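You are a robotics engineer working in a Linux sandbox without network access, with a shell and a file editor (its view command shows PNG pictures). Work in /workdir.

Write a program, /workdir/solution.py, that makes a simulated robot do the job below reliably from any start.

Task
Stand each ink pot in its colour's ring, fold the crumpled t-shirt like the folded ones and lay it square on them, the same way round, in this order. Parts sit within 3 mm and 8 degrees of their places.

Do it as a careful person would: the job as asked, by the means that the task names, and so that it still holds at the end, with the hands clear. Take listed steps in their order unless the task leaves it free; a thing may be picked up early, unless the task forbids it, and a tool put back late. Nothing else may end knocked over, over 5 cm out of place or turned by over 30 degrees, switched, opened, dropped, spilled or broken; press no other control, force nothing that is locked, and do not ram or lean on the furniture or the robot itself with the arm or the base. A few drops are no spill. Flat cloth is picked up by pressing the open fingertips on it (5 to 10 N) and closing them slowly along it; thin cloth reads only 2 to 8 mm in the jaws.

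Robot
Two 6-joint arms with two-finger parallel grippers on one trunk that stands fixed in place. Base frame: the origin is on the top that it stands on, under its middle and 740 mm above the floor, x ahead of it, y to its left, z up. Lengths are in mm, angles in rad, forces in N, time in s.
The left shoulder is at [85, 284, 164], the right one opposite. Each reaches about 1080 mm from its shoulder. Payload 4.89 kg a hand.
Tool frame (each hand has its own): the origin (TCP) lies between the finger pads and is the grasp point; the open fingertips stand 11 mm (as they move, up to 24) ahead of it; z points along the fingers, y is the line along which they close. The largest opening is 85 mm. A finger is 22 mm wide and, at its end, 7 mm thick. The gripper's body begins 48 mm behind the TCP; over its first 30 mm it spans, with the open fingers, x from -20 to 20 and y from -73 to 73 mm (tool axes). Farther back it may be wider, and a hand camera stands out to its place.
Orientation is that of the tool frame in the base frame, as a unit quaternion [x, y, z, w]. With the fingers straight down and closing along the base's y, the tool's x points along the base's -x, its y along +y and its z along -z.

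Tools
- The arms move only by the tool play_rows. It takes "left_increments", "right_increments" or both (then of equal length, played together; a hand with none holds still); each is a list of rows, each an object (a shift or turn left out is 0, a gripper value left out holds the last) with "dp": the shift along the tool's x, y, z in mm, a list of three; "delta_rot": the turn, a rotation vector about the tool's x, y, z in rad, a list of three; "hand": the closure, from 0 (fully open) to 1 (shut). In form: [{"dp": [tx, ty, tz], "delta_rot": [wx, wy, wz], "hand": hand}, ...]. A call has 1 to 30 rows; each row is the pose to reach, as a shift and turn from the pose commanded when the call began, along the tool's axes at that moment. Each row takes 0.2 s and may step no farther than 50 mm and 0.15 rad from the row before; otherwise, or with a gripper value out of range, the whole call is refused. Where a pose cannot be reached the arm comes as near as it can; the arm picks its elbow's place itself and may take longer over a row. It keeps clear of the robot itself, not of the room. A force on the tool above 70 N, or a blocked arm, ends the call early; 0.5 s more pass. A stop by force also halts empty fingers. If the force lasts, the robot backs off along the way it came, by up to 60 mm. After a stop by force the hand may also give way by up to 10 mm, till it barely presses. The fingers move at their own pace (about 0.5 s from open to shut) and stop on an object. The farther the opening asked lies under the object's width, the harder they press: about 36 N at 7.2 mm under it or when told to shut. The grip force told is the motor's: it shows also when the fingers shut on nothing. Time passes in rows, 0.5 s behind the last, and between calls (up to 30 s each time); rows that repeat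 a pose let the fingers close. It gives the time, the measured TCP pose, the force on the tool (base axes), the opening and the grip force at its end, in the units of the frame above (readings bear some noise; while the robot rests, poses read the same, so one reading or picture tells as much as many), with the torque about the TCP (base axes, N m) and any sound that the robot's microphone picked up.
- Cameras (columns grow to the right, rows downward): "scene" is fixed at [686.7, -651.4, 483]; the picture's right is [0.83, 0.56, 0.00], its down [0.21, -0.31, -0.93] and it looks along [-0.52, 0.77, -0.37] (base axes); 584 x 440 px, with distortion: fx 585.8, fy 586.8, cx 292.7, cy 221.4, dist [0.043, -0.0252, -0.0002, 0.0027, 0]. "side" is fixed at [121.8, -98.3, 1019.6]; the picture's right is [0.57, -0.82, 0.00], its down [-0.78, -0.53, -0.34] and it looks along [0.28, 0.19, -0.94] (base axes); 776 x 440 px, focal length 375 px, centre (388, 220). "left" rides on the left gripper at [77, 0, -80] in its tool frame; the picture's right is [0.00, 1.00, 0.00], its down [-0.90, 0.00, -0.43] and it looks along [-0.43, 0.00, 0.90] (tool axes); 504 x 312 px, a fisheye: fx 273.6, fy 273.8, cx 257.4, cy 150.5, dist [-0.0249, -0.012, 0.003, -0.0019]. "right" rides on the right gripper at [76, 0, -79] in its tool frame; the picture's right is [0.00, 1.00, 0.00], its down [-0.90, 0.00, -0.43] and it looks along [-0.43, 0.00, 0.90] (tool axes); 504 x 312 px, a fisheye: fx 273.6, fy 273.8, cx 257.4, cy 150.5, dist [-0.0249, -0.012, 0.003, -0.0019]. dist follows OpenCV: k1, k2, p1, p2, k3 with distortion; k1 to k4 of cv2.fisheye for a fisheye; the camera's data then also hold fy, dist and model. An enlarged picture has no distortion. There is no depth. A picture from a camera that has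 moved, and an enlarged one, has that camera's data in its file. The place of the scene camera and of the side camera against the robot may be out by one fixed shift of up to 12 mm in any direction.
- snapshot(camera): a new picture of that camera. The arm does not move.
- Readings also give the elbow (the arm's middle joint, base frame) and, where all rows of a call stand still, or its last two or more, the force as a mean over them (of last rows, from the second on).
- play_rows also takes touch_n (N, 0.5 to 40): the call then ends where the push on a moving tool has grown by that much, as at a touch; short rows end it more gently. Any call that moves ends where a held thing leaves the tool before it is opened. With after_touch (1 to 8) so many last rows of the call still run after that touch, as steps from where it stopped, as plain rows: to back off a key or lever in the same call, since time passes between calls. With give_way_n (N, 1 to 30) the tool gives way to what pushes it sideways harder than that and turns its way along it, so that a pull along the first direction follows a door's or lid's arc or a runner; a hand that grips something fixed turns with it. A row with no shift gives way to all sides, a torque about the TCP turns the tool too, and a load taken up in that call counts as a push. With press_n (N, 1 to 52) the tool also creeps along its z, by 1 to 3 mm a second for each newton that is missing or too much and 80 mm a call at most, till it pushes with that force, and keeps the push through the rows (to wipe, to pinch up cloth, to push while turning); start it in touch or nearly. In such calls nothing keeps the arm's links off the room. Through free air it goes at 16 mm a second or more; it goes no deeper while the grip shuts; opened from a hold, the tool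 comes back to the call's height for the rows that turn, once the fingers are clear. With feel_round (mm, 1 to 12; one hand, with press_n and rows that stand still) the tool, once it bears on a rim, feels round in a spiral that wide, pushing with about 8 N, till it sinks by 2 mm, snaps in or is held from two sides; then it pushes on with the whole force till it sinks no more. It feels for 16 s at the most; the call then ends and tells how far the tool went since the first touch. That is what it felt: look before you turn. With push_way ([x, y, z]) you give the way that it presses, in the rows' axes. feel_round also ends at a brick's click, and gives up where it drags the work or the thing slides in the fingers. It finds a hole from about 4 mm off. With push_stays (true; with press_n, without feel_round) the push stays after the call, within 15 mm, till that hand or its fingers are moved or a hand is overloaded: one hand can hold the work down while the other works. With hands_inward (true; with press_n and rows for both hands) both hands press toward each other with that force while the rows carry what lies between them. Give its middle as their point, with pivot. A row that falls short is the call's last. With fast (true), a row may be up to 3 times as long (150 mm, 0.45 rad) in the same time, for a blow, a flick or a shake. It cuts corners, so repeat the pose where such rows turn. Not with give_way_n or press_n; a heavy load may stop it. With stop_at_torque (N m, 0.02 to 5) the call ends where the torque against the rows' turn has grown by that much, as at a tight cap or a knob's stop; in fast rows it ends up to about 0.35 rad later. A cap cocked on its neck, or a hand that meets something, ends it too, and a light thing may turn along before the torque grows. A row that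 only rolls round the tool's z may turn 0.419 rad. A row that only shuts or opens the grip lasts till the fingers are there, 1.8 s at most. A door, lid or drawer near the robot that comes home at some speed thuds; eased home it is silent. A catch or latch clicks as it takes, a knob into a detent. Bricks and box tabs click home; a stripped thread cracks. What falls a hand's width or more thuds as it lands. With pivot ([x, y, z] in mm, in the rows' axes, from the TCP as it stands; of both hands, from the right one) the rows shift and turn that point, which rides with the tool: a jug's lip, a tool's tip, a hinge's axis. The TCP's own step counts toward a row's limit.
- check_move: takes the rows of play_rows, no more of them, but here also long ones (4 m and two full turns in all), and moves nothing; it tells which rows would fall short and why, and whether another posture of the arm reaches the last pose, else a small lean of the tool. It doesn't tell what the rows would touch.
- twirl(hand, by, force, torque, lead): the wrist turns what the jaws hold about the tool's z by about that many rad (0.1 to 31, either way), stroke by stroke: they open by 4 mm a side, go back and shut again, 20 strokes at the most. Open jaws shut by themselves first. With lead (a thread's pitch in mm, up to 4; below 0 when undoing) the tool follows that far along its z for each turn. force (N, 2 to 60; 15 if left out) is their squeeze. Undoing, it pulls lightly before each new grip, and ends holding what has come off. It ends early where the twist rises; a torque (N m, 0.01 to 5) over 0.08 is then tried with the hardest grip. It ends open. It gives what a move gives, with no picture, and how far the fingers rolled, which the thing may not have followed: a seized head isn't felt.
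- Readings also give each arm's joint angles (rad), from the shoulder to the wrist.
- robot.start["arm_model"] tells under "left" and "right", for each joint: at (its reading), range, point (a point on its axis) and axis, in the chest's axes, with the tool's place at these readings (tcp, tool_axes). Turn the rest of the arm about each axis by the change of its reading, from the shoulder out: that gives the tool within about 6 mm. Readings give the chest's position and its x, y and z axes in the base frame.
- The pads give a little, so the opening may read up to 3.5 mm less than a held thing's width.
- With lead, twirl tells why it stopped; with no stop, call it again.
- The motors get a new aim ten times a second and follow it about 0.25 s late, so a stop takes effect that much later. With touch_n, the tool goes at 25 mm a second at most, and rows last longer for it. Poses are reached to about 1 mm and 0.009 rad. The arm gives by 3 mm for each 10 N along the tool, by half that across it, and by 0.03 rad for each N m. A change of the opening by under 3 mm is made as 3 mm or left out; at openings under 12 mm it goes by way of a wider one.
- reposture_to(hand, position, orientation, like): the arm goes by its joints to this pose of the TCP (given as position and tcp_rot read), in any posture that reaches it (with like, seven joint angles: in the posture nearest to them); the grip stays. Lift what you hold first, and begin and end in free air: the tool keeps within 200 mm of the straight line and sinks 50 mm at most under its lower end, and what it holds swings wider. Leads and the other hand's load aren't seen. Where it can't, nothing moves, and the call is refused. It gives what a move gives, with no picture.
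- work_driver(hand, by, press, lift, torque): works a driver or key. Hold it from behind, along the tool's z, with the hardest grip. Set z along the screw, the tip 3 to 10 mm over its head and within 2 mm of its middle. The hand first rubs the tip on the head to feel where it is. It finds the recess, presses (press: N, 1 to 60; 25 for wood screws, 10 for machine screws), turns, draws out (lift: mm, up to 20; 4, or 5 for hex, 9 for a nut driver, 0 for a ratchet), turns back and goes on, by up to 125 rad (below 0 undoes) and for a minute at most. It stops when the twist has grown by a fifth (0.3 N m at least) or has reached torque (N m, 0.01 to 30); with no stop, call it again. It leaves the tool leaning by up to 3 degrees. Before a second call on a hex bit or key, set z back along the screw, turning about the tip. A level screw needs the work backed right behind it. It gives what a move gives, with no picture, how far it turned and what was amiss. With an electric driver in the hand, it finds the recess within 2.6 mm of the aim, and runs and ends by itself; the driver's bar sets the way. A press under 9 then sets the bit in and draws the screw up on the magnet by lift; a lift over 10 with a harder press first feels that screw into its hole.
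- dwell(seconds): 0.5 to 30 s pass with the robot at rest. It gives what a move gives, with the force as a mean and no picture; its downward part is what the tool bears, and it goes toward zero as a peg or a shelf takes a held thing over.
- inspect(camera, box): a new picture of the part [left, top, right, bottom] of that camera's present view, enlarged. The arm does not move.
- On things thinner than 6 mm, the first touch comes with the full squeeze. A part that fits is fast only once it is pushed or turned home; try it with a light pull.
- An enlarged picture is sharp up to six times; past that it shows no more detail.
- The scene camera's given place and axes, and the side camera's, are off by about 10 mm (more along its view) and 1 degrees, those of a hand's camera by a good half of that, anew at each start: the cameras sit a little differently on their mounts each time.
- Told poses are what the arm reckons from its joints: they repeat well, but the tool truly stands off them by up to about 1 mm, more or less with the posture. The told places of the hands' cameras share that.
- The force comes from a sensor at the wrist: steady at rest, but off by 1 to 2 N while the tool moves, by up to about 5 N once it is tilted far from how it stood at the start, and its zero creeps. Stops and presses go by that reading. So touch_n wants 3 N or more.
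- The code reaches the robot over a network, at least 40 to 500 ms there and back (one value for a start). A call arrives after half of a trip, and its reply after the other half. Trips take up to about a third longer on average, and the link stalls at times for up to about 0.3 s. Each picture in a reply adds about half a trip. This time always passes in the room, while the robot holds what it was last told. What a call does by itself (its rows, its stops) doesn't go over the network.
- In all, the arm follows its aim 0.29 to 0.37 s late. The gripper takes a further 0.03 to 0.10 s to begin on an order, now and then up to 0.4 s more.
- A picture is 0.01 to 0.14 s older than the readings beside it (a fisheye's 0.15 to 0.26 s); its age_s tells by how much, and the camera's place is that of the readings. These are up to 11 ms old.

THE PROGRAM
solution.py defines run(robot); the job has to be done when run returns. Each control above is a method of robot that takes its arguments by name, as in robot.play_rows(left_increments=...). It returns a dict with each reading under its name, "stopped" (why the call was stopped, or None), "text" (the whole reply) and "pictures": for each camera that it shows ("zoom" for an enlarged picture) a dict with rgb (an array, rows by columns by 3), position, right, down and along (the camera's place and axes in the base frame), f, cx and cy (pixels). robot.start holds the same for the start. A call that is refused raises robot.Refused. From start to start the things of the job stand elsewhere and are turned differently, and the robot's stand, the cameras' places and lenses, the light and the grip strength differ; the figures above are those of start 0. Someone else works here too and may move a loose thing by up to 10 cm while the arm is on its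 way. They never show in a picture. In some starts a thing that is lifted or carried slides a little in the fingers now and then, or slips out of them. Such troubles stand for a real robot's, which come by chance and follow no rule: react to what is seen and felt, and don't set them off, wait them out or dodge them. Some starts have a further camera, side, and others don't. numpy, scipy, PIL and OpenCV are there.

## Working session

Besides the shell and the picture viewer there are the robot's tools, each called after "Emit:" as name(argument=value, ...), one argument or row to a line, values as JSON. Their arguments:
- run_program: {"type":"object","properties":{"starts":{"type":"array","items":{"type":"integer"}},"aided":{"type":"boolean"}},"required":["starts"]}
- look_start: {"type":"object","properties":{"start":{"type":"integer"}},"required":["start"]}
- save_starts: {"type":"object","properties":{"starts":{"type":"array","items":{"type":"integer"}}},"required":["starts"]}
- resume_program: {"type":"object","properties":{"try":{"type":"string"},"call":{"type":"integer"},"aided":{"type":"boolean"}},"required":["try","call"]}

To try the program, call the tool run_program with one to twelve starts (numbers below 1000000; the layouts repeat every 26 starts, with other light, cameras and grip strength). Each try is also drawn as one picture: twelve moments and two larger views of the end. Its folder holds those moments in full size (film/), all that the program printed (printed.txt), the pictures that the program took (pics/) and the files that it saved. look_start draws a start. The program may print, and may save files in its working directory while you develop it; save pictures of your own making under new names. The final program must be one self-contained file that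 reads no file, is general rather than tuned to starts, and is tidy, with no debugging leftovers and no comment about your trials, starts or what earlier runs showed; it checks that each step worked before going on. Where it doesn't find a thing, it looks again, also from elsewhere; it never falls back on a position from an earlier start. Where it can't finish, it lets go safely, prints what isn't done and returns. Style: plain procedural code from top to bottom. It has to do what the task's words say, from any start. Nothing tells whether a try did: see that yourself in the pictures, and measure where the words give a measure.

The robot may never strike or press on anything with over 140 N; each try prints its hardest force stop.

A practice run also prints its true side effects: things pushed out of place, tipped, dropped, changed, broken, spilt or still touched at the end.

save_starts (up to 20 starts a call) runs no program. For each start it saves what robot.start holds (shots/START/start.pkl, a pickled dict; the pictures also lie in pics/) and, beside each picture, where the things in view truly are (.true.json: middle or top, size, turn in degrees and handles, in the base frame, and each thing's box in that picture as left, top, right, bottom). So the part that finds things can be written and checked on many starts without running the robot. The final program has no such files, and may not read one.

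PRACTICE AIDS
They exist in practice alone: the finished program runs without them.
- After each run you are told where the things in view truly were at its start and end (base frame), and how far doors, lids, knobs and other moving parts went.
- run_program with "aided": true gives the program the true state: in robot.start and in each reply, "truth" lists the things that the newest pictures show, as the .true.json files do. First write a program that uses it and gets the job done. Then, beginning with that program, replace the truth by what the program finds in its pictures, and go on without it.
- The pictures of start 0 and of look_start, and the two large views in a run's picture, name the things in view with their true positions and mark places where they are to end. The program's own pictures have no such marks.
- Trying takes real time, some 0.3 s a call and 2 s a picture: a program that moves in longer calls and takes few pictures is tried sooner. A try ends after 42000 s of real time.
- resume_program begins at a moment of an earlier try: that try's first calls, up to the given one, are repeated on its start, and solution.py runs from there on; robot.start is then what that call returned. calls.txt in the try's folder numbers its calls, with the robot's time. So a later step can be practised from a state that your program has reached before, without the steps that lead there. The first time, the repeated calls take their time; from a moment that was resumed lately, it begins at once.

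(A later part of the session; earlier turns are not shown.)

```bash
cd /workdir; cat src/50_pots.py
```

```text
# ---------------------------------------------------------------- the rack and the ink pots

RINGS, PITCH, RING, RACK_TOP = 5, 54., 24., 19.
POT_TOP, CAP, POT_RADIUS, SEAT = 49., 15.3, 16., 5.       # SEAT: how much higher a pot stands in its ring
POT_OPENING, GRIP_HEIGHT, CARRY_HEIGHT, LOOK_HEIGHT = 48., 42., 112., 125.
PALE, VIVID = 0.3, 0.55              # strengths of colour: wood passes for a pale orange, but not for a vivid one


def ring_places(rack):
    return place(rack, PITCH * (np.arange(RINGS) - (RINGS - 1) / 2), 0)[:, :2]


def find_rings(picture, rack, reach):
    """Ring number -> middle, for the rings that show well near where they are thought to be."""
    fits = [fit_round(picture, ring, [(RING, RACK_TOP)], reach) for ring in ring_places(rack)]
    return {k: middle for k, (middle, share) in enumerate(fits) if share > 0.6}


def rack_through(rings, rack):
    """The rack's frame that best fits these rings; one ring only shifts it."""
    found, expected = np.array(list(rings.values())), ring_places(rack)[list(rings)]
    turn = 0. if len(rings) < 2 else wrap(heading(np.polyfit(list(rings), found, 1)[0]) - rack[2])
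    return frame(found.mean(0) + spin(UP, turn)[:2, :2] @ (rack[:2] - expected.mean(0)), rack[2] + turn)


def calibrate(hand, sights, anchors):
    """Find how the hand's camera sits on its mount from pictures of the rings. sights: (picture, ring number -> middle);
    anchors: where the other hand found the rings. Returns the rings."""
    seen = [(picture, list(rings), project(picture, [at(middle, RACK_TOP) for middle in rings.values()])) for picture, rings in sights]
    known = sorted({k for _, numbers, _ in seen for k in numbers})

    def spots(mount):
        return [dict(zip(numbers, on_plane(mounted(picture, mount), pixels, RACK_TOP)[:, :2])) for picture, numbers, pixels in seen]

    def middles(views):
        return {k: np.mean([view[k] for view in views if k in view], 0) for k in known}

    def misses(mount):
        views = spots(mount)
        mean = middles(views)
        return np.concatenate([view[k] - mean[k] for view in views for k in view] + [0.2 * (mean[k] - anchors[k]) for k in mean if k in anchors]
                              + [0.4 * mount / MOUNT_PLAY])

    fit = optimize.least_squares(misses, STATE['mount'][hand], loss='soft_l1', f_scale=0.7)
    log('mount', hand, fit.x[:3], fit.x[3:] * 10, 'rms x10', 10 * np.std(fit.fun[:-6]), [len(numbers) for _, numbers, _ in seen])  # DEV
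    STATE['mount'][hand] = fit.x
    return middles(spots(fit.x))


def study_rack(hand, rack, anchors):
    """Look at the rings from three sides, which places them and shows how the camera sits. Returns the rings and the pictures."""
    tag('rack' + hand[0])  # DEV
    sights = []
    for turn, ranges in ((0, (400, 500, 600)), (70, (220, 320, 450, 580)), (-70, (220, 320, 450, 580)), (35, (300, 450)), (-35, (300, 450))):
        views = [viewpoint(hand, rack, outward(hand, rack) + turn, away, 12) for away in ranges]
        views = [view for cost, view in views if cost < 90]
        if len(sights) == 3 or not views:
            continue
        travel_alone(hand, views[0], opening=OPENING)
        picture = take(hand)
        rings = find_rings(picture, rack, 18)
        if len(rings) > 2:
            sights.append((picture, rings))
            rack = rack if anchors else rack_through(rings, rack)
    if len(sights) < (1 if anchors else 2):
        return {}, []
    return calibrate(hand, sights, anchors), [mounted(picture, STATE['mount'][hand]) for picture, _ in sights]


def hues(picture, rgb):
    """The colours in part of a picture, as steps away from grey. Also tells what is darker than the top."""
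    all_tints, all_lights = tints(picture['rgb'])
    bare = bare_mask(all_tints, picture['clear'] > 0)
    bare = bare if bare.any() else ~bare
    tint, light = tints(rgb, 0.7)
    return tint - np.median(all_tints[bare], 0) - [0.2, 0.1], light < np.median(all_lights[bare]) - 0.25


def ring_colour(pictures, ring):
    """The ring's hue as a unit vector, or zeros for black. Glare pales a colour, but leaves it bright."""
    offsets = np.arange(-30., 31)
    band = abs(np.hypot(offsets[:, None], offsets) - (RING - 3)) < 1
    views = [(picture, *plan_view(picture, frame(ring, 0), offsets, offsets, RACK_TOP)) for picture in pictures]
    samples = np.vstack([np.c_[hues(picture, rgb)[0][band & seen], rgb[band & seen].max(1)] for picture, rgb, seen in views] + [np.zeros(3)])
    colour = samples[:, :2].mean(0)
    return unit(colour) * (np.linalg.norm(colour) > 0.5 or np.median(samples[:, 2]) > 180)


def coloured(picture, colour, middle, offsets, z, vivid):
    """Where the picture, laid onto the level z about `middle`, shows this colour, and where it shows anything."""
    rgb, seen = plan_view(picture, frame(middle, 0), offsets, offsets, z)
    hue, dark = hues(picture, rgb)
    strength = np.linalg.norm(hue, axis=2)
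    off = wrap(heading(hue.T).T - heading(colour))                     # shade turns a hue one way only: orange toward red
    return seen & ((-16 < off) & (off < 38) & (strength > vivid) if colour.any() else dark & (strength < 0.16)), seen


def on_rack(points):
    return outside(points, STATE['rack'], RACK_HALF) < 8


def search_grid(near, reach, fallen):
    """Offsets from a place, the points that they lead to, and at which of those a pot can be."""
    offsets = np.arange(-reach - 20., reach + 20, 2)
    grid = place(frame(near, 0), offsets[:, None], offsets[None])[..., :2]
    return offsets, grid, (on_rack(grid) == fallen) & (on_table(grid) > -10) & (np.linalg.norm(grid, axis=2) > 60)


def fit_pot(picture, guess, fallen):
    """Where the pot near `guess` stands, and how well its outline agrees: above 0 if well enough. A fallen one may lean."""
    middle, agreed = fit_round(picture, guess, [(CAP, POT_TOP + 12 * fallen), (POT_RADIUS, 12 * fallen)], 9)
    return middle, agreed - (0.2 if fallen else 0.58)


def find_pot(picture, colour, near, reach, fallen=False):
    """Where a pot of this colour stands within `reach` of a place, or None: on the table, or `fallen` onto the rack."""
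    offsets, grid, possible = search_grid(near, reach, fallen)
    best = 0, None
    for vivid in (VIVID, PALE) if colour.any() and not fallen else (VIVID,):
        like = coloured(picture, colour, near, offsets, POT_TOP + 12 * fallen, vivid)[0]
        labels, _ = ndimage.label(possible & (cv2.filter2D(like.astype(np.float32), -1, disc(6) / disc(6).sum()) > 0.8))
        for k in 1 + np.argsort(-np.bincount(labels.ravel())[1:])[:5]:
            # The cap is the end of the patch that lies farthest from the camera, or lies just beyond it where glare has bleached it.
            patch = grid[labels == k]
            away = np.linalg.norm(patch - picture['position'][:2], axis=1)
            end = patch[away > away.max() - 10].mean(0)
            for beyond in (0, 24):
                middle, agreed = fit_pot(picture, end + beyond * unit(end - picture['position'][:2]), fallen)
                if agreed - beyond / 480 > best[0] and on_rack(middle) == fallen:
                    best = agreed, middle
                if best[0] > 0.32:
                    return best[1]
        if best[0] > 0.17:
            break
    return best[1]


def find_lying(pictures, colour):
    """The middle of the patch of this colour that is most like a pot on its side in size, or None."""
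    offsets, grid, possible = search_grid(STATE['rack'], 480, False)
    best = 0.7, None
    for picture in pictures:
        like, seen = coloured(picture, colour, STATE['rack'], offsets, POT_RADIUS, VIVID)
        labels, _ = ndimage.label(closed(opened(like & possible, 2), 7))           # the label parts the colour in two
        for k in 1 + np.argsort(-np.bincount(labels.ravel())[1:])[:5]:
            middle, sides, _ = cv2.minAreaRect(grid[labels == k].astype(np.float32))
            unlike = abs(np.log(np.add(sorted(sides), 2) / [2 * POT_RADIUS, POT_TOP])).sum()
            if unlike < best[0]:
                best = unlike, np.array(middle)
    log('lying', best[1], 'unlike x100', 100 * best[0])  # DEV
    return best[1]


def fit_lying(picture, guess):
    """The frame of the pot that lies near `guess`, with u toward its cap, or None. The cap is the narrower end."""
    steps = colour_steps(picture, guess, POT_RADIUS, 65.)
    marks = np.array([(u, side * POT_RADIUS, side * 90) for side in (1, -1) for u in np.arange(-21, 22, 2)]
                     + [(side * POT_TOP / 2, v, 90 - side * 90) for side in (1, -1) for v in np.arange(-12, 13, 3)])
    places = place(frame(guess, 0), *np.meshgrid(*[np.arange(-24, 25)] * 2))[..., :2].reshape(-1, 2)
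    best = -1, None
    for angle in range(0, 180, 4):
        outline = place(frame((0, 0), angle), marks[:, 0], marks[:, 1])[:, :2]
        scores = np.minimum(steps(places[:, None] + outline, direction(angle + marks[:, 2]), 2.), 3.).mean(1)
        if scores.max() > best[0]:
            best = scores.max(), frame(places[scores.argmax()], angle)
    F = best[1]
    edge, clear = nearest_edges(steps, place(F, marks[:, 0], marks[:, 1])[:, :2], direction(F[2] + marks[:, 2]))
    widths = edge[:22] + edge[22:44]
    log('  lies', F, 'score x10', 10 * best[0], 'agree', 100 * np.mean((abs(edge) < 2) & (clear > 0.3)), 'widths x10', np.round(10 * widths))  # DEV
    if np.mean((abs(edge) < 2) & (clear > 0.3)) < 0.65:
        return None
    return frame(F, F[2] + 180 * (np.median(widths[:6]) < np.median(widths[-6:])))


def stands_in_ring(picture, colour, ring):
    """Whether a cap of this colour shows over the ring, in a picture taken from the side."""
    offsets = np.arange(-24., 25)
    shows = []
    for vivid in (VIVID, PALE):
        like, seen = coloured(picture, colour, ring, offsets, POT_TOP + SEAT, vivid)
        cap = seen & (np.hypot(offsets[:, None], offsets) < CAP - 3)
        shows.append(cap.sum() > 100 and like[cap].mean() > 0.55)
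        log('  in ring?', 100 * like[cap].sum() / max(cap.sum(), 1))  # DEV
    return shows[0] or shows[1] and fit_round(picture, ring, [(CAP, POT_TOP + SEAT)], 3)[1] > 0.7


def over_ring(ring, R):
    """The pose from which the camera sees the ring past the pot in the hand."""
    return at(ring - 85 * max(R[2, 0], 0) * unit(R[:2, 0]), LOOK_HEIGHT + 10), R


def finger_cost(spot, yaw, pitch, opening, neighbours):
    """How cramped the open fingers are between the neighbours."""
    fingers = [frame(spot[:2] + side * (opening / 2 + 7) * direction(yaw + 90), yaw) for side in (1, -1)]
    gap = min((outside(neighbours[:, :2], F, [11 + abs(pitch) / 3, 7]) - neighbours[:, 2]).min() for F in fingers)
    return max(18 - gap, 0) ** 2 / 3


def plan_pot(pot, ring, neighbours, hands):
    """The cost, the hand, and its rotations at the pot and at the ring, that leave most room to the fingers and the arm.
    There is no rotation at the ring for a pot that is first stood on a free spot: one that is hard to get at, or may lean."""
    options = []
    yaws = np.arange(0, 360, 10)
    at_ring = STATE['rack'][2] + np.array([0, 20, -20, 40, -40, 180, 160, 200, 140, 220])
    for hand in hands:
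        for pitch in (0, 18, -18, -32, -45, -56):
            costs = []
            for spot, turns in ((pot, yaws), (ring, at_ring)):
                R = np.array([down(yaw, pitch) for yaw in turns])
                stops = [[at(spot, z)] * len(R) for z in (GRIP_HEIGHT, LOOK_HEIGHT)] + [[over_ring(ring, r)[0] for r in R]] * (spot is ring)
                room = np.min([room_alone(hand, np.array(p), R) for p in stops], axis=0)
                costs.append(crowding(room) + abs(wrap(turns - outward(hand, spot))) ** 2 / 1500 + abs(pitch) + 12 * (hand != hands[0]))
            costs[0] += [finger_cost(pot, yaw, pitch, POT_OPENING, neighbours) for yaw in yaws]
            total = costs[0][:, None] + costs[1] + abs(wrap(yaws[:, None] - at_ring)) / 20 + abs(wrap(2 * (at_ring - at_ring[0]))) / 10
            i, j = np.unravel_index(total.argmin(), total.shape)
            options.append((costs[0].min() + 200, hand, down(yaws[costs[0].argmin()], pitch), None))
            if not on_rack(pot):
                options.append((total.min(), hand, down(yaws[i], pitch), down(at_ring[j], pitch)))
    log('pot plan', [(o[0], o[1][0], np.degrees(np.arcsin(o[2][2, 0])), o[3] is not None) for o in sorted(options, key=lambda o: o[0])[:3]])  # DEV
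    return min(options, key=lambda option: option[0])


def plan_lying(F, neighbours, hands):
    """The cost, the hand, its pose at a lying pot, the pot's width there, and the pitch at which to put the pot down.
    A quarter turn in pitch stands it up; where there is no room for that, it is first laid on a free spot."""
    grips = [(0, -45, 90), (0, -58, 90), (180, 45, -90), (180, 32, -90)] + [(turn, pitch, 0) for turn in (0, 90, 180, 270) for pitch in (0, -32, -50)]
    options = []
    for hand in hands:
        for turn, pitch, righting in grips:
            p, R = tip_pose(place(F, -10. * bool(righting), 0, 3.), down(F[2] + turn, pitch))
            size = POT_TOP if turn % 180 else 2 * POT_RADIUS
            room = room_alone(hand, [p, at(p, LOOK_HEIGHT)], [R, R]).min()
            cost = crowding(room) + finger_cost(p, F[2] + turn, pitch, size + 16, neighbours) + (0 if righting else 90 + abs(pitch))
            options.append((cost, hand, (p, R), size, pitch + righting))
    return min(options, key=lambda option: option[0])


def neighbours_of(k, pots, heap):
    """What the fingers must keep off near pot k, as x, y and radius."""
    others = [at(pot, POT_RADIUS) for n, pot in pots.items() if n != k and pot is not None]
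    if on_rack(pots[k]):
        rack = [at(ring, POT_RADIUS) for ring in ring_places(STATE['rack']) if distance(ring, pots[k]) > RING]
    else:
        rack = place(STATE['rack'], *np.meshgrid(np.arange(-130, 131, 20), (-22, 22)), 4.).reshape(-1, 3)
    return np.vstack([rack, np.c_[heap, np.full(len(heap), 4.)]] + others)


def search_pots(hands, colours, pots):
    """Look about the rack, from place after place, till the pots whose places are not known are found. Returns the pictures."""
    tag('search')  # DEV
    pictures = []
    for u, v in ((0, 0), (0, 170), (0, -170), (-170, 100), (170, 100), (-170, -100), (170, -100)):
        if all(pot is not None for pot in pots.values()):
            break
        target = place(STATE['rack'], u, v)
        cost, view, hand = min(((*viewpoint(hand, target, outward(hand, target), 400, 12), hand) for hand in hands), key=lambda o: o[0])
        if cost < 90:
            travel_alone(hand, view, opening=OPENING)
            pictures.append(take(hand))
            for fallen in (False, True):
                pots.update({k: find_pot(pictures[-1], colours[k], target, 350, fallen) for k in pots if pots[k] is None})
    return pictures


def pick_pot(k, hands, colours, pots, heap):
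    """Close in on pot k, looking again on the way, and grip it. Returns the hand and its rotation for the ring, or None."""
    tag('pot')  # DEV
    cost, hand, R, R_ring = plan_pot(pots[k], ring_places(STATE['rack'])[k], neighbours_of(k, pots, heap), hands)
    if cost > 500:
        raise GiveUp('an ink pot is out of reach')
    fallen = bool(on_rack(pots[k]))
    grip = GRIP_HEIGHT + 10 * fallen
    opening = POT_OPENING + 14 * fallen
    travel_alone(hand, (at(pots[k], LOOK_HEIGHT + 20 * fallen), R), CARRY_HEIGHT, opening)
    for height in (grip + 40 + 10 * fallen, grip):
        picture, expected = take(hand), pots[k]
        picture['clear'] = finger_mask(picture, width(hand))           # this close, the pot is in front of the rest of the robot
        middle, agreed = fit_pot(picture, expected, fallen) if height == grip else (None, 0)
        pots[k] = middle if agreed > 0.15 else find_pot(picture, colours[k], expected, 130, fallen)
        log('pot', k, pots[k], 'truth', dev_pot(pots[k]))  # DEV
        if pots[k] is None or distance(pots[k], expected) > 15:
            move({hand: [(at(pose(hand)[0], LOOK_HEIGHT), R)]})
            return None
        over, there = (at(pots[k], pose(hand)[0][2]), R), (at(pots[k], height), R)
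        why = move({hand: [over, there, there]}, 30) if height > grip else move({hand: [over, there]}, 14, touch_n=6)
        if why:
            break
    if not why:
        jaws([hand], 0)
    if why or abs(width(hand) - 2 * POT_RADIUS) > 3.5 + 5 * fallen:
        leave_pot(hand)
        return None
    return hand, R_ring


def holds_pot(hand):
    return width(hand) > POT_RADIUS


def carry(hand, goal):
    travel({hand: goal, other_hand(hand): rest_pose(other_hand(hand))}, CARRY_HEIGHT, slowness=2)


def leave_pot(hand):
    """Open the fingers, if they are shut, and lift them clear."""
    p, R = pose(hand)
    shut = STATE['reading'][hand + '_finger_force'] > 5
    move({hand: [(p, R), (at(p, max(p[2], LOOK_HEIGHT)), R)]}, openings={hand: max(POT_OPENING, width(hand) + 16 * shut)})


def load(hand):
    """The force (N) and the torque (N mm) on the tool."""
    return np.array([STATE['reading'][hand + '_force'], 1000 * np.array(STATE['reading'][hand + '_torque'])])


def lower_into(hand, aim, R):
    """Lower the held pot till it bears. Where that is on the rim, step away from the side that bears it. Returns whether it went in."""
    seated, free, lift = GRIP_HEIGHT + SEAT, load(hand), 0
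    for _ in range(8):
        move({hand: [(at(aim, pose(hand)[0][2] + lift), R), (at(aim, seated - 8), R)]}, 14, touch_n=6)
        p = pose(hand)[0]
        if not holds_pot(hand) or not 8 < p[2] - seated < 26:
            return holds_pot(hand) and p[2] - seated <= 8
        play({hand: [(p - 4 * UP, R)] * 3})
        force, torque = load(hand) - free
        log('   bears', force, torque, 'at', (np.cross(UP, torque) - GRIP_HEIGHT * force)[:2] / max(force[2], 1))  # DEV
        lift = 7 * (force[2] > 3)                                      # a pot that no longer bears has slid past the rim
        aim = aim - 1.3 * unit((np.cross(UP, torque) - GRIP_HEIGHT * force)[:2]) if lift else pose(hand)[0][:2]
    return False


def seat_pot(hand, k, colour, R):
    """Carry the held pot to ring k and lower it in. Returns whether it went in; the fingers stay shut."""
    tag('ring')  # DEV
    for _ in range(3):
        ring = ring_places(STATE['rack'])[k]
        carry(hand, over_ring(ring, R))
        if not holds_pot(hand):
            return False
        picture = take(hand)
        ring, agreed = fit_round(picture, ring, [(RING, RACK_TOP)], 6)
        log('ring', k, ring, 'expected', ring_places(STATE['rack'])[k], 'colour off x10', 10 * np.linalg.norm(ring_colour([picture], ring) - colour))  # DEV
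        if agreed > 0.5 and np.linalg.norm(ring_colour([picture], ring) - colour) < 0.7:
            STATE['rack'] = rack_through({k: ring}, STATE['rack'])
            ring = ring + dev_offset(k)  # DEV
            return holds_pot(hand) and lower_into(hand, ring, R)
        refind_rack(hand)
    return False


def refind_rack(hand):
    """The rack is not where it was: find it from higher up."""
    tag('rack')  # DEV
    old = STATE['rack']
    carry(hand, viewpoint(hand, old, outward(hand, old), 420, 15)[1])
    picture = take(hand)
    bare, seen, _ = overview([picture])
    rack = find_rack(ndimage.binary_fill_holes(closed(seen & ~bare & (on_table(MAP) > 12), 3)), bare)
    for guess in [old] if rack is None else [frame(rack, old[2] + wrap(2 * (rack[2] - old[2])) / 2), old]:
        rings = find_rings(picture, guess, 16)
        if rings:
            STATE['rack'] = rack_through(rings, guess)
            return


def put_pot_down(hand, neighbours, pitch):
    """Put the held pot on a free spot beside the rack, with the fingers at this pitch. Returns the spot."""
    p, R = pose(hand)
    spots = place(STATE['rack'], *np.meshgrid(np.arange(-200, 201, 25), (-180, -150, -120, -90, 90, 120, 150, 180)), 30.).reshape(-1, 3)
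    gaps = (np.linalg.norm(spots[:, None, :2] - neighbours[:, :2], axis=2) - neighbours[:, 2]).min(1)
    options = []
    for turn in range(-90, 91, 30):
        turned = np.tile(down(heading(R[:, 1]) - 90 + turn, pitch), (len(spots), 1, 1))
        room = np.min([room_alone(hand, spots, turned), room_alone(hand, spots + 82 * UP, turned), gaps - 35, on_table(spots) - 60], axis=0)
        cost = crowding(room) + np.linalg.norm(spots - p, axis=1) / 10 + abs(turn) / 10
        options.append((cost.min(), spots[cost.argmin()], turned[0]))
    _, spot, R = min(options, key=lambda option: option[0])
    carry(hand, (at(spot, CARRY_HEIGHT), R))
    if holds_pot(hand):
        move({hand: [(at(spot, 16), R)]}, 14, touch_n=5)
    return spot[:2]


def right_pot(near, hands, neighbours):
    """Look straight down at a pot that lies on its side, take it, and put it down on a free spot, upright if the grip allows."""
    tag('lying')  # DEV
    cost, view, hand = min(((*viewpoint(hand, near, outward(hand, near) + turn, 240), hand) for hand in hands for turn in (0, 60, -60)), key=lambda o: o[0])
    if cost > 90:
        return
    travel_alone(hand, view, opening=OPENING)
    picture = take(hand)
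    column, row = project(picture, at(near, POT_RADIUS))
    F = fit_lying(take(hand, [int(column - 80), int(row - 70), int(column + 80), int(row + 70)]), near)
    if F is None:
        return
    cost, hand, (p, R), size, pitch = plan_lying(F, neighbours, hands)
    log('lying plan', F, cost, hand, heading(R[:, 1]) - 90 - F[2], np.degrees(np.arcsin(R[2, 0])), size, pitch)  # DEV
    if cost > 400:
        raise GiveUp('an ink pot has fallen over out of reach')
    travel_alone(hand, (at(p, CARRY_HEIGHT), R), CARRY_HEIGHT, size + 16)
    if move({hand: [(p, R)]}, 14, touch_n=6) is None:
        jaws([hand], 0)
        if abs(width(hand) - size) < 3.5:
            put_pot_down(hand, neighbours, pitch)
    leave_pot(hand)


def check_pots(hands, colours):
    """The numbers of the rings in which the right pot is seen to stand."""
    tag('check')  # DEV
    standing = set()
    for side in (1, -1):
        target = place(STATE['rack'], 0, side * 200)
        cost, view, hand = min(((*viewpoint(hand, target, STATE['rack'][2] + turn, 360, 9), hand) for hand in hands for turn in (0, 180)), key=lambda o: o[0])
        if cost < 90 and len(standing) < RINGS:
            travel_alone(hand, view, opening=OPENING)
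            picture = take(hand)
            standing |= {k for k, ring in enumerate(ring_places(STATE['rack'])) if stands_in_ring(picture, colours[k], ring)}
    return standing


def move_pots(hands, colours, pots, heap):
    """Bring these pots (ring number -> place, or None) to their rings."""
    tried = []
    for _ in range(3 * len(pots) + 5):
        pictures = search_pots(hands, colours, pots)
        lying = {k: find_lying(pictures, colours[k]) for k in pots if pots[k] is None}
        pots = {k: pot for k, pot in {**pots, **lying}.items() if pot is not None}
        if not pots:
            return
        k = max(pots, key=lambda k: 400 * (on_rack(pots[k]) or k in lying) - 200 * (tried.count(k) // 2)
                + min([distance(pots[k], pots[n]) for n in pots if n != k] + [200]))
        tried.append(k)
        standing = [pots.get(n, ring) for n, ring in enumerate(ring_places(STATE['rack'])) if n != k]
        STATE['blocks'] = [(STATE['rack'], RACK_HALF, RACK_TOP)] + [(frame(pot, 0), 12., POT_TOP + SEAT) for pot in standing]
        if k in lying:
            right_pot(pots[k], hands, neighbours_of(k, pots, heap))
        grip = None if k in lying else pick_pot(k, hands, colours, pots, heap)
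        pots.update(dict.fromkeys(set(lying) & set(pots)))
        if grip is None:
            continue
        hand, R = grip
        if R is not None and seat_pot(hand, k, colours[k], R):
            del pots[k]
        else:
            spot = put_pot_down(hand, neighbours_of(k, pots, heap), np.degrees(np.arcsin(pose(hand)[1][2, 0]))) if holds_pot(hand) else None
            pots[k] = spot if holds_pot(hand) else None
        leave_pot(hand)


def stand_pots(pictures, rack, heap):
    """Stand each pot in the ring of its colour."""
    hands, anchors, close = [], {}, []
    for hand in sorted(HANDS, key=lambda hand: distance(rack, FOOT[hand])):
        rings, views = study_rack(hand, rack, anchors)
        if rings and not anchors:
            anchors, rack = rings, rack_through(rings, rack)
        hands, close = hands + [hand] * (len(views) > 1), close + views
    if not anchors:
        raise GiveUp('the rings of the rack were not found')
    STATE.update(rack=rack, calibrated=hands)
    colours = [ring_colour(close, ring) for ring in ring_places(rack)]
    pots = dict.fromkeys(range(RINGS))
    for picture in close + [mounted(picture, STATE['mount'][picture['hand']]) for picture in pictures]:
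        pots.update({k: find_pot(picture, colours[k], rack, 400) for k in pots if pots[k] is None})
    log('colours x10', [10 * c for c in colours], 'pots', pots)  # DEV
    if dev_skip('pots'): return  # DEV
    dev_topple(hands, colours, pots, heap)  # DEV
    for _ in range(2):
        move_pots(hands, colours, pots, heap)
        pots = dict.fromkeys(set(range(RINGS)) - check_pots(hands, colours))
        if not pots:
            return
    raise GiveUp(f'{len(pots)} of the ink pots could not be stood in their rings')
```

```bash
cd /workdir; cat src/60_cloth.py src/70_tracks.py
```

```text
# ---------------------------------------------------------------- seeing cloth

PIXEL = 1.5                          # mm, in the views from above that outlines are taken from
LENGTH, BODY, CUFF = 430., 157., 110.    # the shirt's length and half width, and how far below the collar the cuffs begin


def cloth_patch(pictures, middle, z, keep_off=()):
    """The patch of cloth about `middle`, put together from these pictures: its points, its outline (anticlockwise),
    how vivid it is at each point, and the share of the outline that was in plain view. None if there is no cloth."""
    offsets = np.arange(-340, 340, PIXEL)
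    grid = place(frame(middle, 0), offsets[:, None], offsets[None])[..., :2]
    free = np.all([on_table(grid) > -5] + [outside(grid, F, half) > 6 for F, half in keep_off], axis=0)
    cloth, known, vivid = np.zeros(free.shape, bool), np.zeros(free.shape, bool), np.zeros(free.shape)
    for picture in pictures:
        rgb, seen = plan_view(picture, frame(middle, 0), offsets, offsets, z)
        new = ndimage.binary_erosion(seen, iterations=3) & ~known
        cloth[new] = cloth_mask(rgb, seen & free, PIXEL)[new]
        vivid[new] = np.linalg.norm(tints(rgb)[0] - [0.04, -0.07], axis=2)[new]
        known |= new
    labels, count = ndimage.label(ndimage.binary_fill_holes(cloth))
    if not count:
        return None
    mask = labels == 1 + np.argmax(ndimage.sum(np.exp(-(offsets[:, None] ** 2 + offsets ** 2) / 150 ** 2), labels, range(1, count + 1)))
    j, i = max(cv2.findContours(mask.astype(np.uint8), cv2.RETR_EXTERNAL, cv2.CHAIN_APPROX_NONE)[0], key=len)[:, 0].T
    outline = grid[i, j]
    turning = cv2.contourArea(outline.astype(np.float32), True)
    return {'points': grid[mask], 'outline': outline[::1 if turning > 0 else -1], 'vivid': vivid[mask],
            'plain': ndimage.binary_erosion(known, iterations=3)[i, j].mean(), 'area': mask.sum() * PIXEL ** 2}


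def find_sleeves(outline):
    """The sleeves are the lobes at both ends of the longest stretch of outline without a notch, which is the shoulder line.
    Returns a pinch (x, y, closing) on the left and on the right one, as seen from the shoulders; or None."""
    hull = np.sort(cv2.convexHull(outline.astype(np.float32), returnPoints=False)[:, 0])
    notches = []
    for a, b in zip(hull, np.r_[hull[1:], hull[0] + len(outline)]):
        stretch = outline[np.arange(a, b + 1) % len(outline)]
        depths = local(frame(stretch[0], heading(stretch[-1] - stretch[0])), stretch)[:, 1]
        if depths.max() > 20:
            notches.append((a, b))
    if len(notches) < 2:
        return None
    before, after = max(zip(notches, notches[1:] + notches[:1]), key=lambda pair: (pair[1][0] - pair[0][1]) % len(outline))
    shoulders = np.roll(outline, -before[1], 0)[:(after[0] - before[1]) % len(outline) + 1]
    pinches = []
    for line, inward in ((shoulders, 90), (shoulders[::-1], -90)):
        # The pinch goes across the sleeve's upper edge, a little short of the corner of the cuff.
        near = line[:np.argmax(np.linalg.norm(line - line[0], axis=1) > 90) + 1]
        corner = np.argmax(near @ direction(heading(near[-1] - near[len(near) // 2]) - 1.45 * inward))
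        upper = line[corner:][np.linalg.norm(line[corner:] - line[corner], axis=1) < 42]
        across = heading(upper[-1] - upper[0]) + inward
        pinches.append(np.r_[upper.mean(0) + 15 * direction(across), across])
    return pinches


def find_pile(patch):
    """The pile's frame, with u toward the collar, and its half sides."""
    middle, sides, angle = cv2.minAreaRect(patch['outline'].astype(np.float32))
    F, half = frame(middle, angle + 90 * (sides[1] > sides[0])), np.array([max(sides), min(sides)]) / 2
    q = local(F, patch['points'])
    # The neck is scooped out of the collar end, and the print lies toward the other.
    scoops = [(side * q[abs(abs(q[:, 1]) - 55) < 15, 0]).max() - (side * q[abs(q[:, 1]) < 15, 0]).max() for side in (1, -1)]
    printed = (patch['vivid'] > 0.35) & (abs(q) < half - 20).all(1)
    votes = (scoops[0] - scoops[1]) / 8 - (q[printed, 0].mean() / 25 if printed.sum() > 100 else 0)
    log('pile', F, 2 * half, 'scoops', scoops, 'votes x10', 10 * votes)  # DEV
    return frame(F, F[2] + 180 * (votes < 0)), half


def print_area(patch):
    """How much of the print on the shirt's front shows, in square mm."""
    return (patch['vivid'] > 0.35).sum() * PIXEL ** 2


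def look_at_cloth(middle, axis, radius, z=4., keep_off=None, hands=HANDS):
    """Look down on the cloth within `radius` of a place, from further sides while part of its outline is hidden. Returns its patch."""
    height, lead = max(2.15 * radius, 380), 8
    views = [(*viewpoint(hand, middle, axis + turn, height, lead), hand) for hand in hands for turn in (0, 90, 180, 270)]
    views = [(cost + 12 * (hand != 'left') + abs(wrap(heading(-view[1][:, 0]) - outward(hand, middle))) / 15, view, hand) for cost, view, hand in views]
    pictures, patch = [], None
    for cost, view, hand in sorted(views, key=lambda option: option[0])[:3]:
        if cost > 130 or patch is not None and patch['plain'] > 0.97:
            break
        travel_alone(hand, view, opening=OPENING)
        lens = STATE['robot'].start['pictures'][hand]
        column, row, half = lens['cx'], lens['cy'] - lens['f'] * np.radians(lead), 1.1 * lens['f'] * np.arctan(radius / height)
        box = np.clip([column - half, row - half, column + half, row + half], 0, lens['rgb'].shape[1::-1] * 2)
        pictures.append(take(hand, None if pictures else [int(edge) for edge in box]))
        patch = cloth_patch(pictures, middle, z, [block[:2] for block in STATE['blocks']] if keep_off is None else keep_off)
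        log('look', hand, cost, patch and (patch['area'] / 100, 100 * patch['plain'])); true_shirt(); dev_outline(pictures[0], patch, z)  # DEV
    if patch is None:
        raise GiveUp('the cloth is not to be seen')
    return dict(patch, picture=pictures[0])


def match_camera(hand, heap):
    """Find how a camera that saw too little of the rack sits on its mount: it has to see the heap's outline where the other one does."""
    tag('match')  # DEV
    anchor, patch = [look_at_cloth(heap, outward(h, heap), 210, 8., hands=[h]) for h in (other_hand(hand), hand)]
    nearest = spatial.cKDTree(anchor['outline']).query
    pixels = project(patch['picture'], np.c_[patch['outline'], np.full(len(patch['outline']), 8.)][::5])

    def misses(mount):
        return np.r_[0.15 * nearest(on_plane(mounted(patch['picture'], mount), pixels, 8.)[:, :2])[0], 0.4 * mount / MOUNT_PLAY]

    fit = optimize.least_squares(misses, np.zeros(6), loss='soft_l1', f_scale=0.4, diff_step=0.05, x_scale=MOUNT_PLAY)
    log('match', fit.x[:3], 10 * fit.x[3:], 'median miss x10', 10 * np.median(fit.fun[:-6]) / 0.15)  # DEV
    if (abs(fit.x) < 3 * MOUNT_PLAY).all():
        STATE['mount'][hand] = fit.x


def extent(q, axis, at_, band=3.):
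    """The least and greatest coordinate along `axis` of the points whose other coordinate is near `at_`."""
    off = abs(q[:, 1 - axis] - at_)
    near = q[off <= max(band, off.min()), axis]
    return np.array([near.min(), near.max()])


def edge_at(q, axis, end, stations):
    """Where the low (0) or high (1) edge along `axis` lies, over these stations of the other coordinate."""
    return float(np.median([extent(q, axis, station)[end] for station in stations]))


def hem_corners(patch, F):
    """The left and the right corner of the hem, which lies toward low u."""
    q = local(F, patch['outline'])
    corners = [q[np.argmax(side * q[:, 1] - 1.2 * q[:, 0])] for side in (1, -1)]
    q = local(F, patch['points'])
    # A corner may be rounded or tucked in: go by the edges that meet in it.
    return [place(F, edge_at(q, 0, 0, v - side * np.arange(8, 26, 4)), edge_at(q, 1, (side + 1) // 2, u + np.arange(8, 26, 4)))[:2]
            for side, (u, v) in zip((1, -1), corners)]


def collar_tips(q):
    """The two points, left and right of the neck, at which the shirt reaches farthest along u."""
    halves = [q[side * q[:, 1] >= min(10, (side * q[:, 1]).max())] for side in (1, -1)]
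    return np.array([half[half[:, 0] > half[:, 0].max() - 5].mean(0) + [2, 0] for half in halves])


def shirt_frame(patch, F):
    """The frame of a shirt that lies at full length, roughly as F: u toward the collar, the origin between its tips.
    Also returns the u of the hem."""
    for _ in range(2):
        q = local(F, patch['points'])
        hem, tips = edge_at(q, 0, 0, np.arange(-60, 61, 20)), collar_tips(q)
        collar = tips.mean(0)
        stations = hem + np.arange(40, 221, 20)
        edges = np.array([extent(q, 1, u) for u in stations])
        lopsided = 1.4 * BODY < np.median(np.diff(edges)) < 1.78 * BODY             # only the left side is folded in: go by its fold
        trust = 0 if lopsided else 0.1 + 2 * (80 < tips[0, 1] - tips[1, 1] < 150)
        slope, offset = np.polyfit(np.r_[stations, collar[0]], np.r_[edges[:, 1] if lopsided else edges.mean(1), collar[1]], 1, w=[1] * len(stations) + [trust])
        F = frame(place(F, collar[0], offset + slope * collar[0] if trust else collar[1]), F[2] + np.degrees(np.arctan(slope)))
    log('frame', F, 'hem', hem - collar[0], 'tips', tips, 'edges', [extent(q, 1, u) for u in collar[0] - np.array([40, 100, 200, 300, 390])])  # DEV
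    return F, hem - collar[0]


def side_holds(patch, F, side, line):
    """Where to take one side of the spread shirt: at the hem and at the cuff, each as u and the edge's distance from the middle."""
    q = local(F, patch['points']) * [1, side]
    flap = q[q[:, 1] > min(line + 10, q[:, 1].max() - 10)]
    return [(u, extent(q, 1, u, 7)[1]) for u in (min(flap[:, 0].min() + 20, -LENGTH + 60), -CUFF)]


def has_moved(hand, patch, spot):
    """Whether the cloth about this spot now lies otherwise than its patch says, as the hand's camera sees it from close by."""
    offsets = np.arange(-90, 90, PIXEL)
    rgb, seen = plan_view(take(hand), frame(spot, 0), offsets, offsets, 5.)
    cells = np.round((patch['points'] - spot[:2] + 90) / PIXEL).astype(int)
    was = np.zeros(seen.shape, bool)
    was[tuple(cells[((cells >= 0) & (cells < len(offsets))).all(1)].T)] = True
    grid = place(frame(spot, 0), offsets[:, None], offsets[None])
    seen &= np.all([on_table(grid) > 0] + [outside(grid, F, half) > top for F, half, top in STATE['blocks']], axis=0)
    near = ndimage.binary_erosion(seen, iterations=4) & (np.hypot(offsets[:, None], offsets) < 60)
    differs = opened(near & (cloth_mask(rgb, seen, PIXEL) != closed(was, 1)), 9 / PIXEL)
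    log('   moved?', differs.sum() * PIXEL ** 2, 'of', near.sum() * PIXEL ** 2)  # DEV
    return differs.sum() > 0.2 * near.sum()


# ---------------------------------------------------------------- the fingertips' tracks, and where there is room for them

HEM, SLEEVE = 137., 203.             # half the spans at which the shirt is held by its hem and by its sleeves
HOLD = 74.                           # a folded shirt is held this far to each side of its middle, just inside its folds
PAY_OUT = 50.                        # the last leg of a fold, along which the open jaws lay the edge flat
# Waypoints (u, z). The shirt is swung so that its hem lands first; it is laid more slowly once it hangs from the hem.
SWING = [(110, 376), (0, 366), (-115, 346), (-115, 276), (-65, 191), (-5, 116), (55, 56), (100, 21), (120, 12)]
SWUNG_HEM = -140.
LAY = [(70, 455), (255, 440), (265, 425), (185, 385), (-5, 195), (-195, 14)]


def abreast(F, waypoints, half, closing):
    """Waypoints (u, z) for two hands side by side, their fingers closing at this angle to u."""
    return [[np.r_[place(F, u, side * half, z), F[2] + closing] for side in (1, -1)] for u, z in waypoints]


def weave(pairs, spacing=90.):
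    """Two tracks through pairs of waypoints, with further ones where the pair goes far or turns much."""
    pairs = np.array(pairs, float)
    middles, halves = pairs[:, :, :3].mean(1), (pairs[:, 0, :3] - pairs[:, 1, :3]) / 2
    turns = np.unwrap(np.degrees(np.arctan2(halves[:, 1], halves[:, 0])), period=360)
    twists = np.unwrap(pairs[:, :, 3] - turns[:, None], period=180, axis=0)
    states = np.c_[middles, np.hypot(halves[:, 0], halves[:, 1]), halves[:, 2], turns, twists]
    filled = [states[0]]
    for a, b in zip(states, states[1:]):
        count = int(np.ceil(max(np.linalg.norm(b[:3] - a[:3]) / spacing, abs(b[5] - a[5]) / 20, 0.1)))
        filled += [a + (b - a) * (n + 1) / count for n in range(count)]
    return [[np.r_[s[:3] + side * at(s[3] * direction(s[5]), s[4]), s[5] + s[6 + k]] for s in filled] for k, side in enumerate((1, -1))]


def frame_between(left, right):
    return frame((np.asarray(left)[:2] + right[:2]) / 2, heading(np.asarray(left)[:2] - right[:2]) - 90)


def sleeve_tracks(pinches, F):
    """Lift by the sleeves, spread them, and swing the shirt down onto F."""
    start = frame_between(*pinches)
    pairs = [[np.r_[x, y, z, closing] for x, y, closing in pinches] for z in (0.5, 45)]
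    return weave(pairs + abreast(start, [(20, 150)], 160, 90) + abreast(start, [(0, 360)], SLEEVE - 25, 90) + abreast(F, SWING, SLEEVE, 90))


def hem_tracks(corners, F):
    """Lift by the corners of the hem till the shirt hangs free, and lay it flat on F."""
    start = frame_between(*corners)
    half = distance(*corners) / 2 - 15
    return weave(abreast(start, [(14, 0.5)], half, 0) + abreast(start, [(20, 60)], (half + HEM) / 2, 0)
                 + abreast(start, [(20, 200), (40, 330), (80, 450)], HEM, 0) + abreast(F, LAY, HEM, 0))


def side_tracks(F, side, holds, line):
    """Fold one side over at `line` from the middle. holds: (u, distance of the edge from the middle) for each hand."""
    crease = line + 14                                          # the closing fingers draw the shirt this much toward them
    tracks = []
    for u, edge in holds:
        reach = max(edge - 14 - crease, 10)
        arch = [(1, 0.5), (0.6, 0.5 * reach + 8), (0, 0.8 * reach + 10), (-0.6, 0.5 * reach + 14), (-0.95, 14)]
        tracks.append([np.r_[place(F, u, side * (crease + share * reach), z), F[2] + 90] for share, z in arch])
    return tracks


def half_tracks(F, holds, length):
    """Fold the hem up onto the shoulders, so that this length is left. holds: (u, v) of the hem's edge at the left and the right hand."""
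    crease, tracks = -length - 10, []                           # the closing fingers draw the shirt toward them
    for hem, v in holds:
        reach = crease - hem - 16
        arch = [(1, -1.5), (0.7, 0.45 * reach + 10), (0, 0.85 * reach + 10), (-0.7, 0.45 * reach + 25), (-0.95, 28), (-0.95 - PAY_OUT / reach, 28)]
        tracks.append([np.r_[place(F, crease - share * reach, v, z), F[2]] for share, z in arch])
    return weave(list(zip(*tracks)))


def packet_tracks(F, pile, half, top):
    """Lift the folded shirt by its fold, at the origin of F, and lay it on the pile so that its underside comes on top."""
    hang = 2 * half[0] - 20
    lift = [(17, 3), (20, 60), (40, 170), (70, top + hang + 35)]
    lay = [(half[0] + 18, top + hang + 35), (half[0] + 16, top + hang + 2), (half[0] - 20, top + hang - 25), (37 - half[0], top + 26),
           (37 - half[0] - PAY_OUT, top + 32)]
    return weave(abreast(F, lift, HOLD, 0) + abreast(frame(pile, pile[2] + 180), [(-u, z) for u, z in lay], HOLD, 0))


def free_frames(lies, sweeps):
    """Frames all over the top at which the points `lies` (u, half width) are on it, and nothing stands in the rectangles `sweeps`
    (u from, u to, half width). Each comes with a cost for the margin that it lacks."""
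    obstacles = [at(centre, radius) for centre, radius in ((FOOT['left'], 80), (FOOT['right'], 80), ((0, 0), 60), ((-80, 0), 45))]
    for F, half, _ in STATE['blocks']:
        obstacles += list(place(F, *np.meshgrid(*[np.linspace(-h, h, 6) for h in half]), 10.).reshape(-1, 3))
    obstacles = np.array(obstacles)
    grid = place(BASE, *np.meshgrid(np.arange(100, 800, 15), np.arange(-400, 601, 15))).reshape(-1, 3)[:, :2]
    frames = []
    for angle in range(-180, 180, 10):
        corners = np.array([place(frame((0, 0), angle), u, side * half)[:2] for u, half in lies for side in (1, -1)])
        margins = [on_table(grid[:, None] + corners).min(1)]
        for low, high, half in sweeps:
            swept = frame((low + high) / 2 * direction(angle), angle)
            margins.append((outside(obstacles[:, :2] - grid[:, None], swept, [(high - low) / 2, half]) - obstacles[:, 2]).min(1))
        frames += [(crowding(margin).sum(), frame(xy, angle)) for xy, margin in zip(grid, np.transpose(margins)) if margin.min() > 0]
    return frames


def strain(tracks):
    """A rough measure of how ill two tracks suit the arms."""
    tracks = np.array(tracks)[:, ::2, :2]
    costs = []
    for hands in (HANDS, HANDS[::-1]):
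        spans = np.linalg.norm(tracks - [[FOOT[hand][:2]] for hand in hands], axis=2)
        apart = (tracks[0] - tracks[1]) @ unit(FOOT[hands[0]][:2] - FOOT[hands[1]][:2])
        costs.append(np.mean(np.maximum(spans - 700, 0) ** 2 + 3 * np.maximum(370 - spans, 0) ** 2) + np.mean(np.maximum(60 - apart, 0) ** 2))
    return min(costs) + 3 * np.mean(np.maximum(260 - np.linalg.norm(tracks, axis=2), 0) ** 2)


def best_frame(frames, steps, tries):
    """The frame at which the arms can best follow all the tracks that steps(frame) gives: first among frames that lie well apart,
    then among the neighbours of the best."""
    best, tried = (1e9, None), []

    def apart(F, other):
        return distance(F, other) + 2.5 * abs(wrap(F[2] - other[2]))

    for spacing in (50, 20, 10):
        if spacing == 50:
            order = sorted(frames, key=lambda option: 20 * option[0] + sum(strain(tracks) for tracks in steps(option[1])))
        else:
            order = [] if best[1] is None else sorted(frames, key=lambda option: apart(option[1], best[1]))
        count = len(tried) + (tries if spacing == 50 else tries // 3)
        for total, F in order:
            if len(tried) < count and all(apart(F, other) > spacing for other in tried):
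                tried.append(F)
                for tracks in steps(F):
                    total += 2 * len(tracks[0]) + plan_grips(tracks, 12, best[0] - total)[0] if total < best[0] else 0
                log('   frame', F, total)  # DEV
                if total < best[0]:
                    best = total, F
    log('BEST', best, 'of', len(frames))  # DEV
    if best[1] is None:
        raise GiveUp('there is no place where both arms can work the t-shirt and bring it to the pile')
    return best[1]


def choose_places(pinches, pile, half, top):
    """Where to swing the shirt down, and where to lay it flat for folding."""
    def hem_of(F, u):
        return [place(F, u, side * (HEM + 15))[:2] for side in (1, -1)]

    def folding(F):
        holds = [(20 - LENGTH / 2, BODY - 5), (LENGTH / 2 - CUFF, BODY + 35)]
        return ([side_tracks(F, side, holds, half[1]) for side in (1, -1)]
                + [half_tracks(frame(place(F, LENGTH / 2, 0), F[2]), [(-LENGTH - 8, HOLD), (-LENGTH - 8, -HOLD)], 2 * half[0]), packet_tracks(F, pile, half, top), hem_tracks(hem_of(F, SWUNG_HEM), F)])

    end = LENGTH / 2
    frames = free_frames([(-end, BODY + 10), (end - 90, SLEEVE - 12), (end, 70)], [(-end - 15, end + 55, BODY + 20), (30, end + 30, SLEEVE + 15)])
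    flat = best_frame(frames, folding, 48)
    frames = free_frames([(SWUNG_HEM - 20, BODY + 10), (130, SLEEVE - 10)], [(SWUNG_HEM - 50, 160, BODY + 25), (30, 160, SLEEVE + 20)])
    frames = [(cost, F) for cost, F in frames if abs(wrap(F[2] - flat[2])) < 100]
    return best_frame(frames, lambda F: [sleeve_tracks(pinches, F), hem_tracks(hem_of(F, SWUNG_HEM), flat)], 24), flat
```

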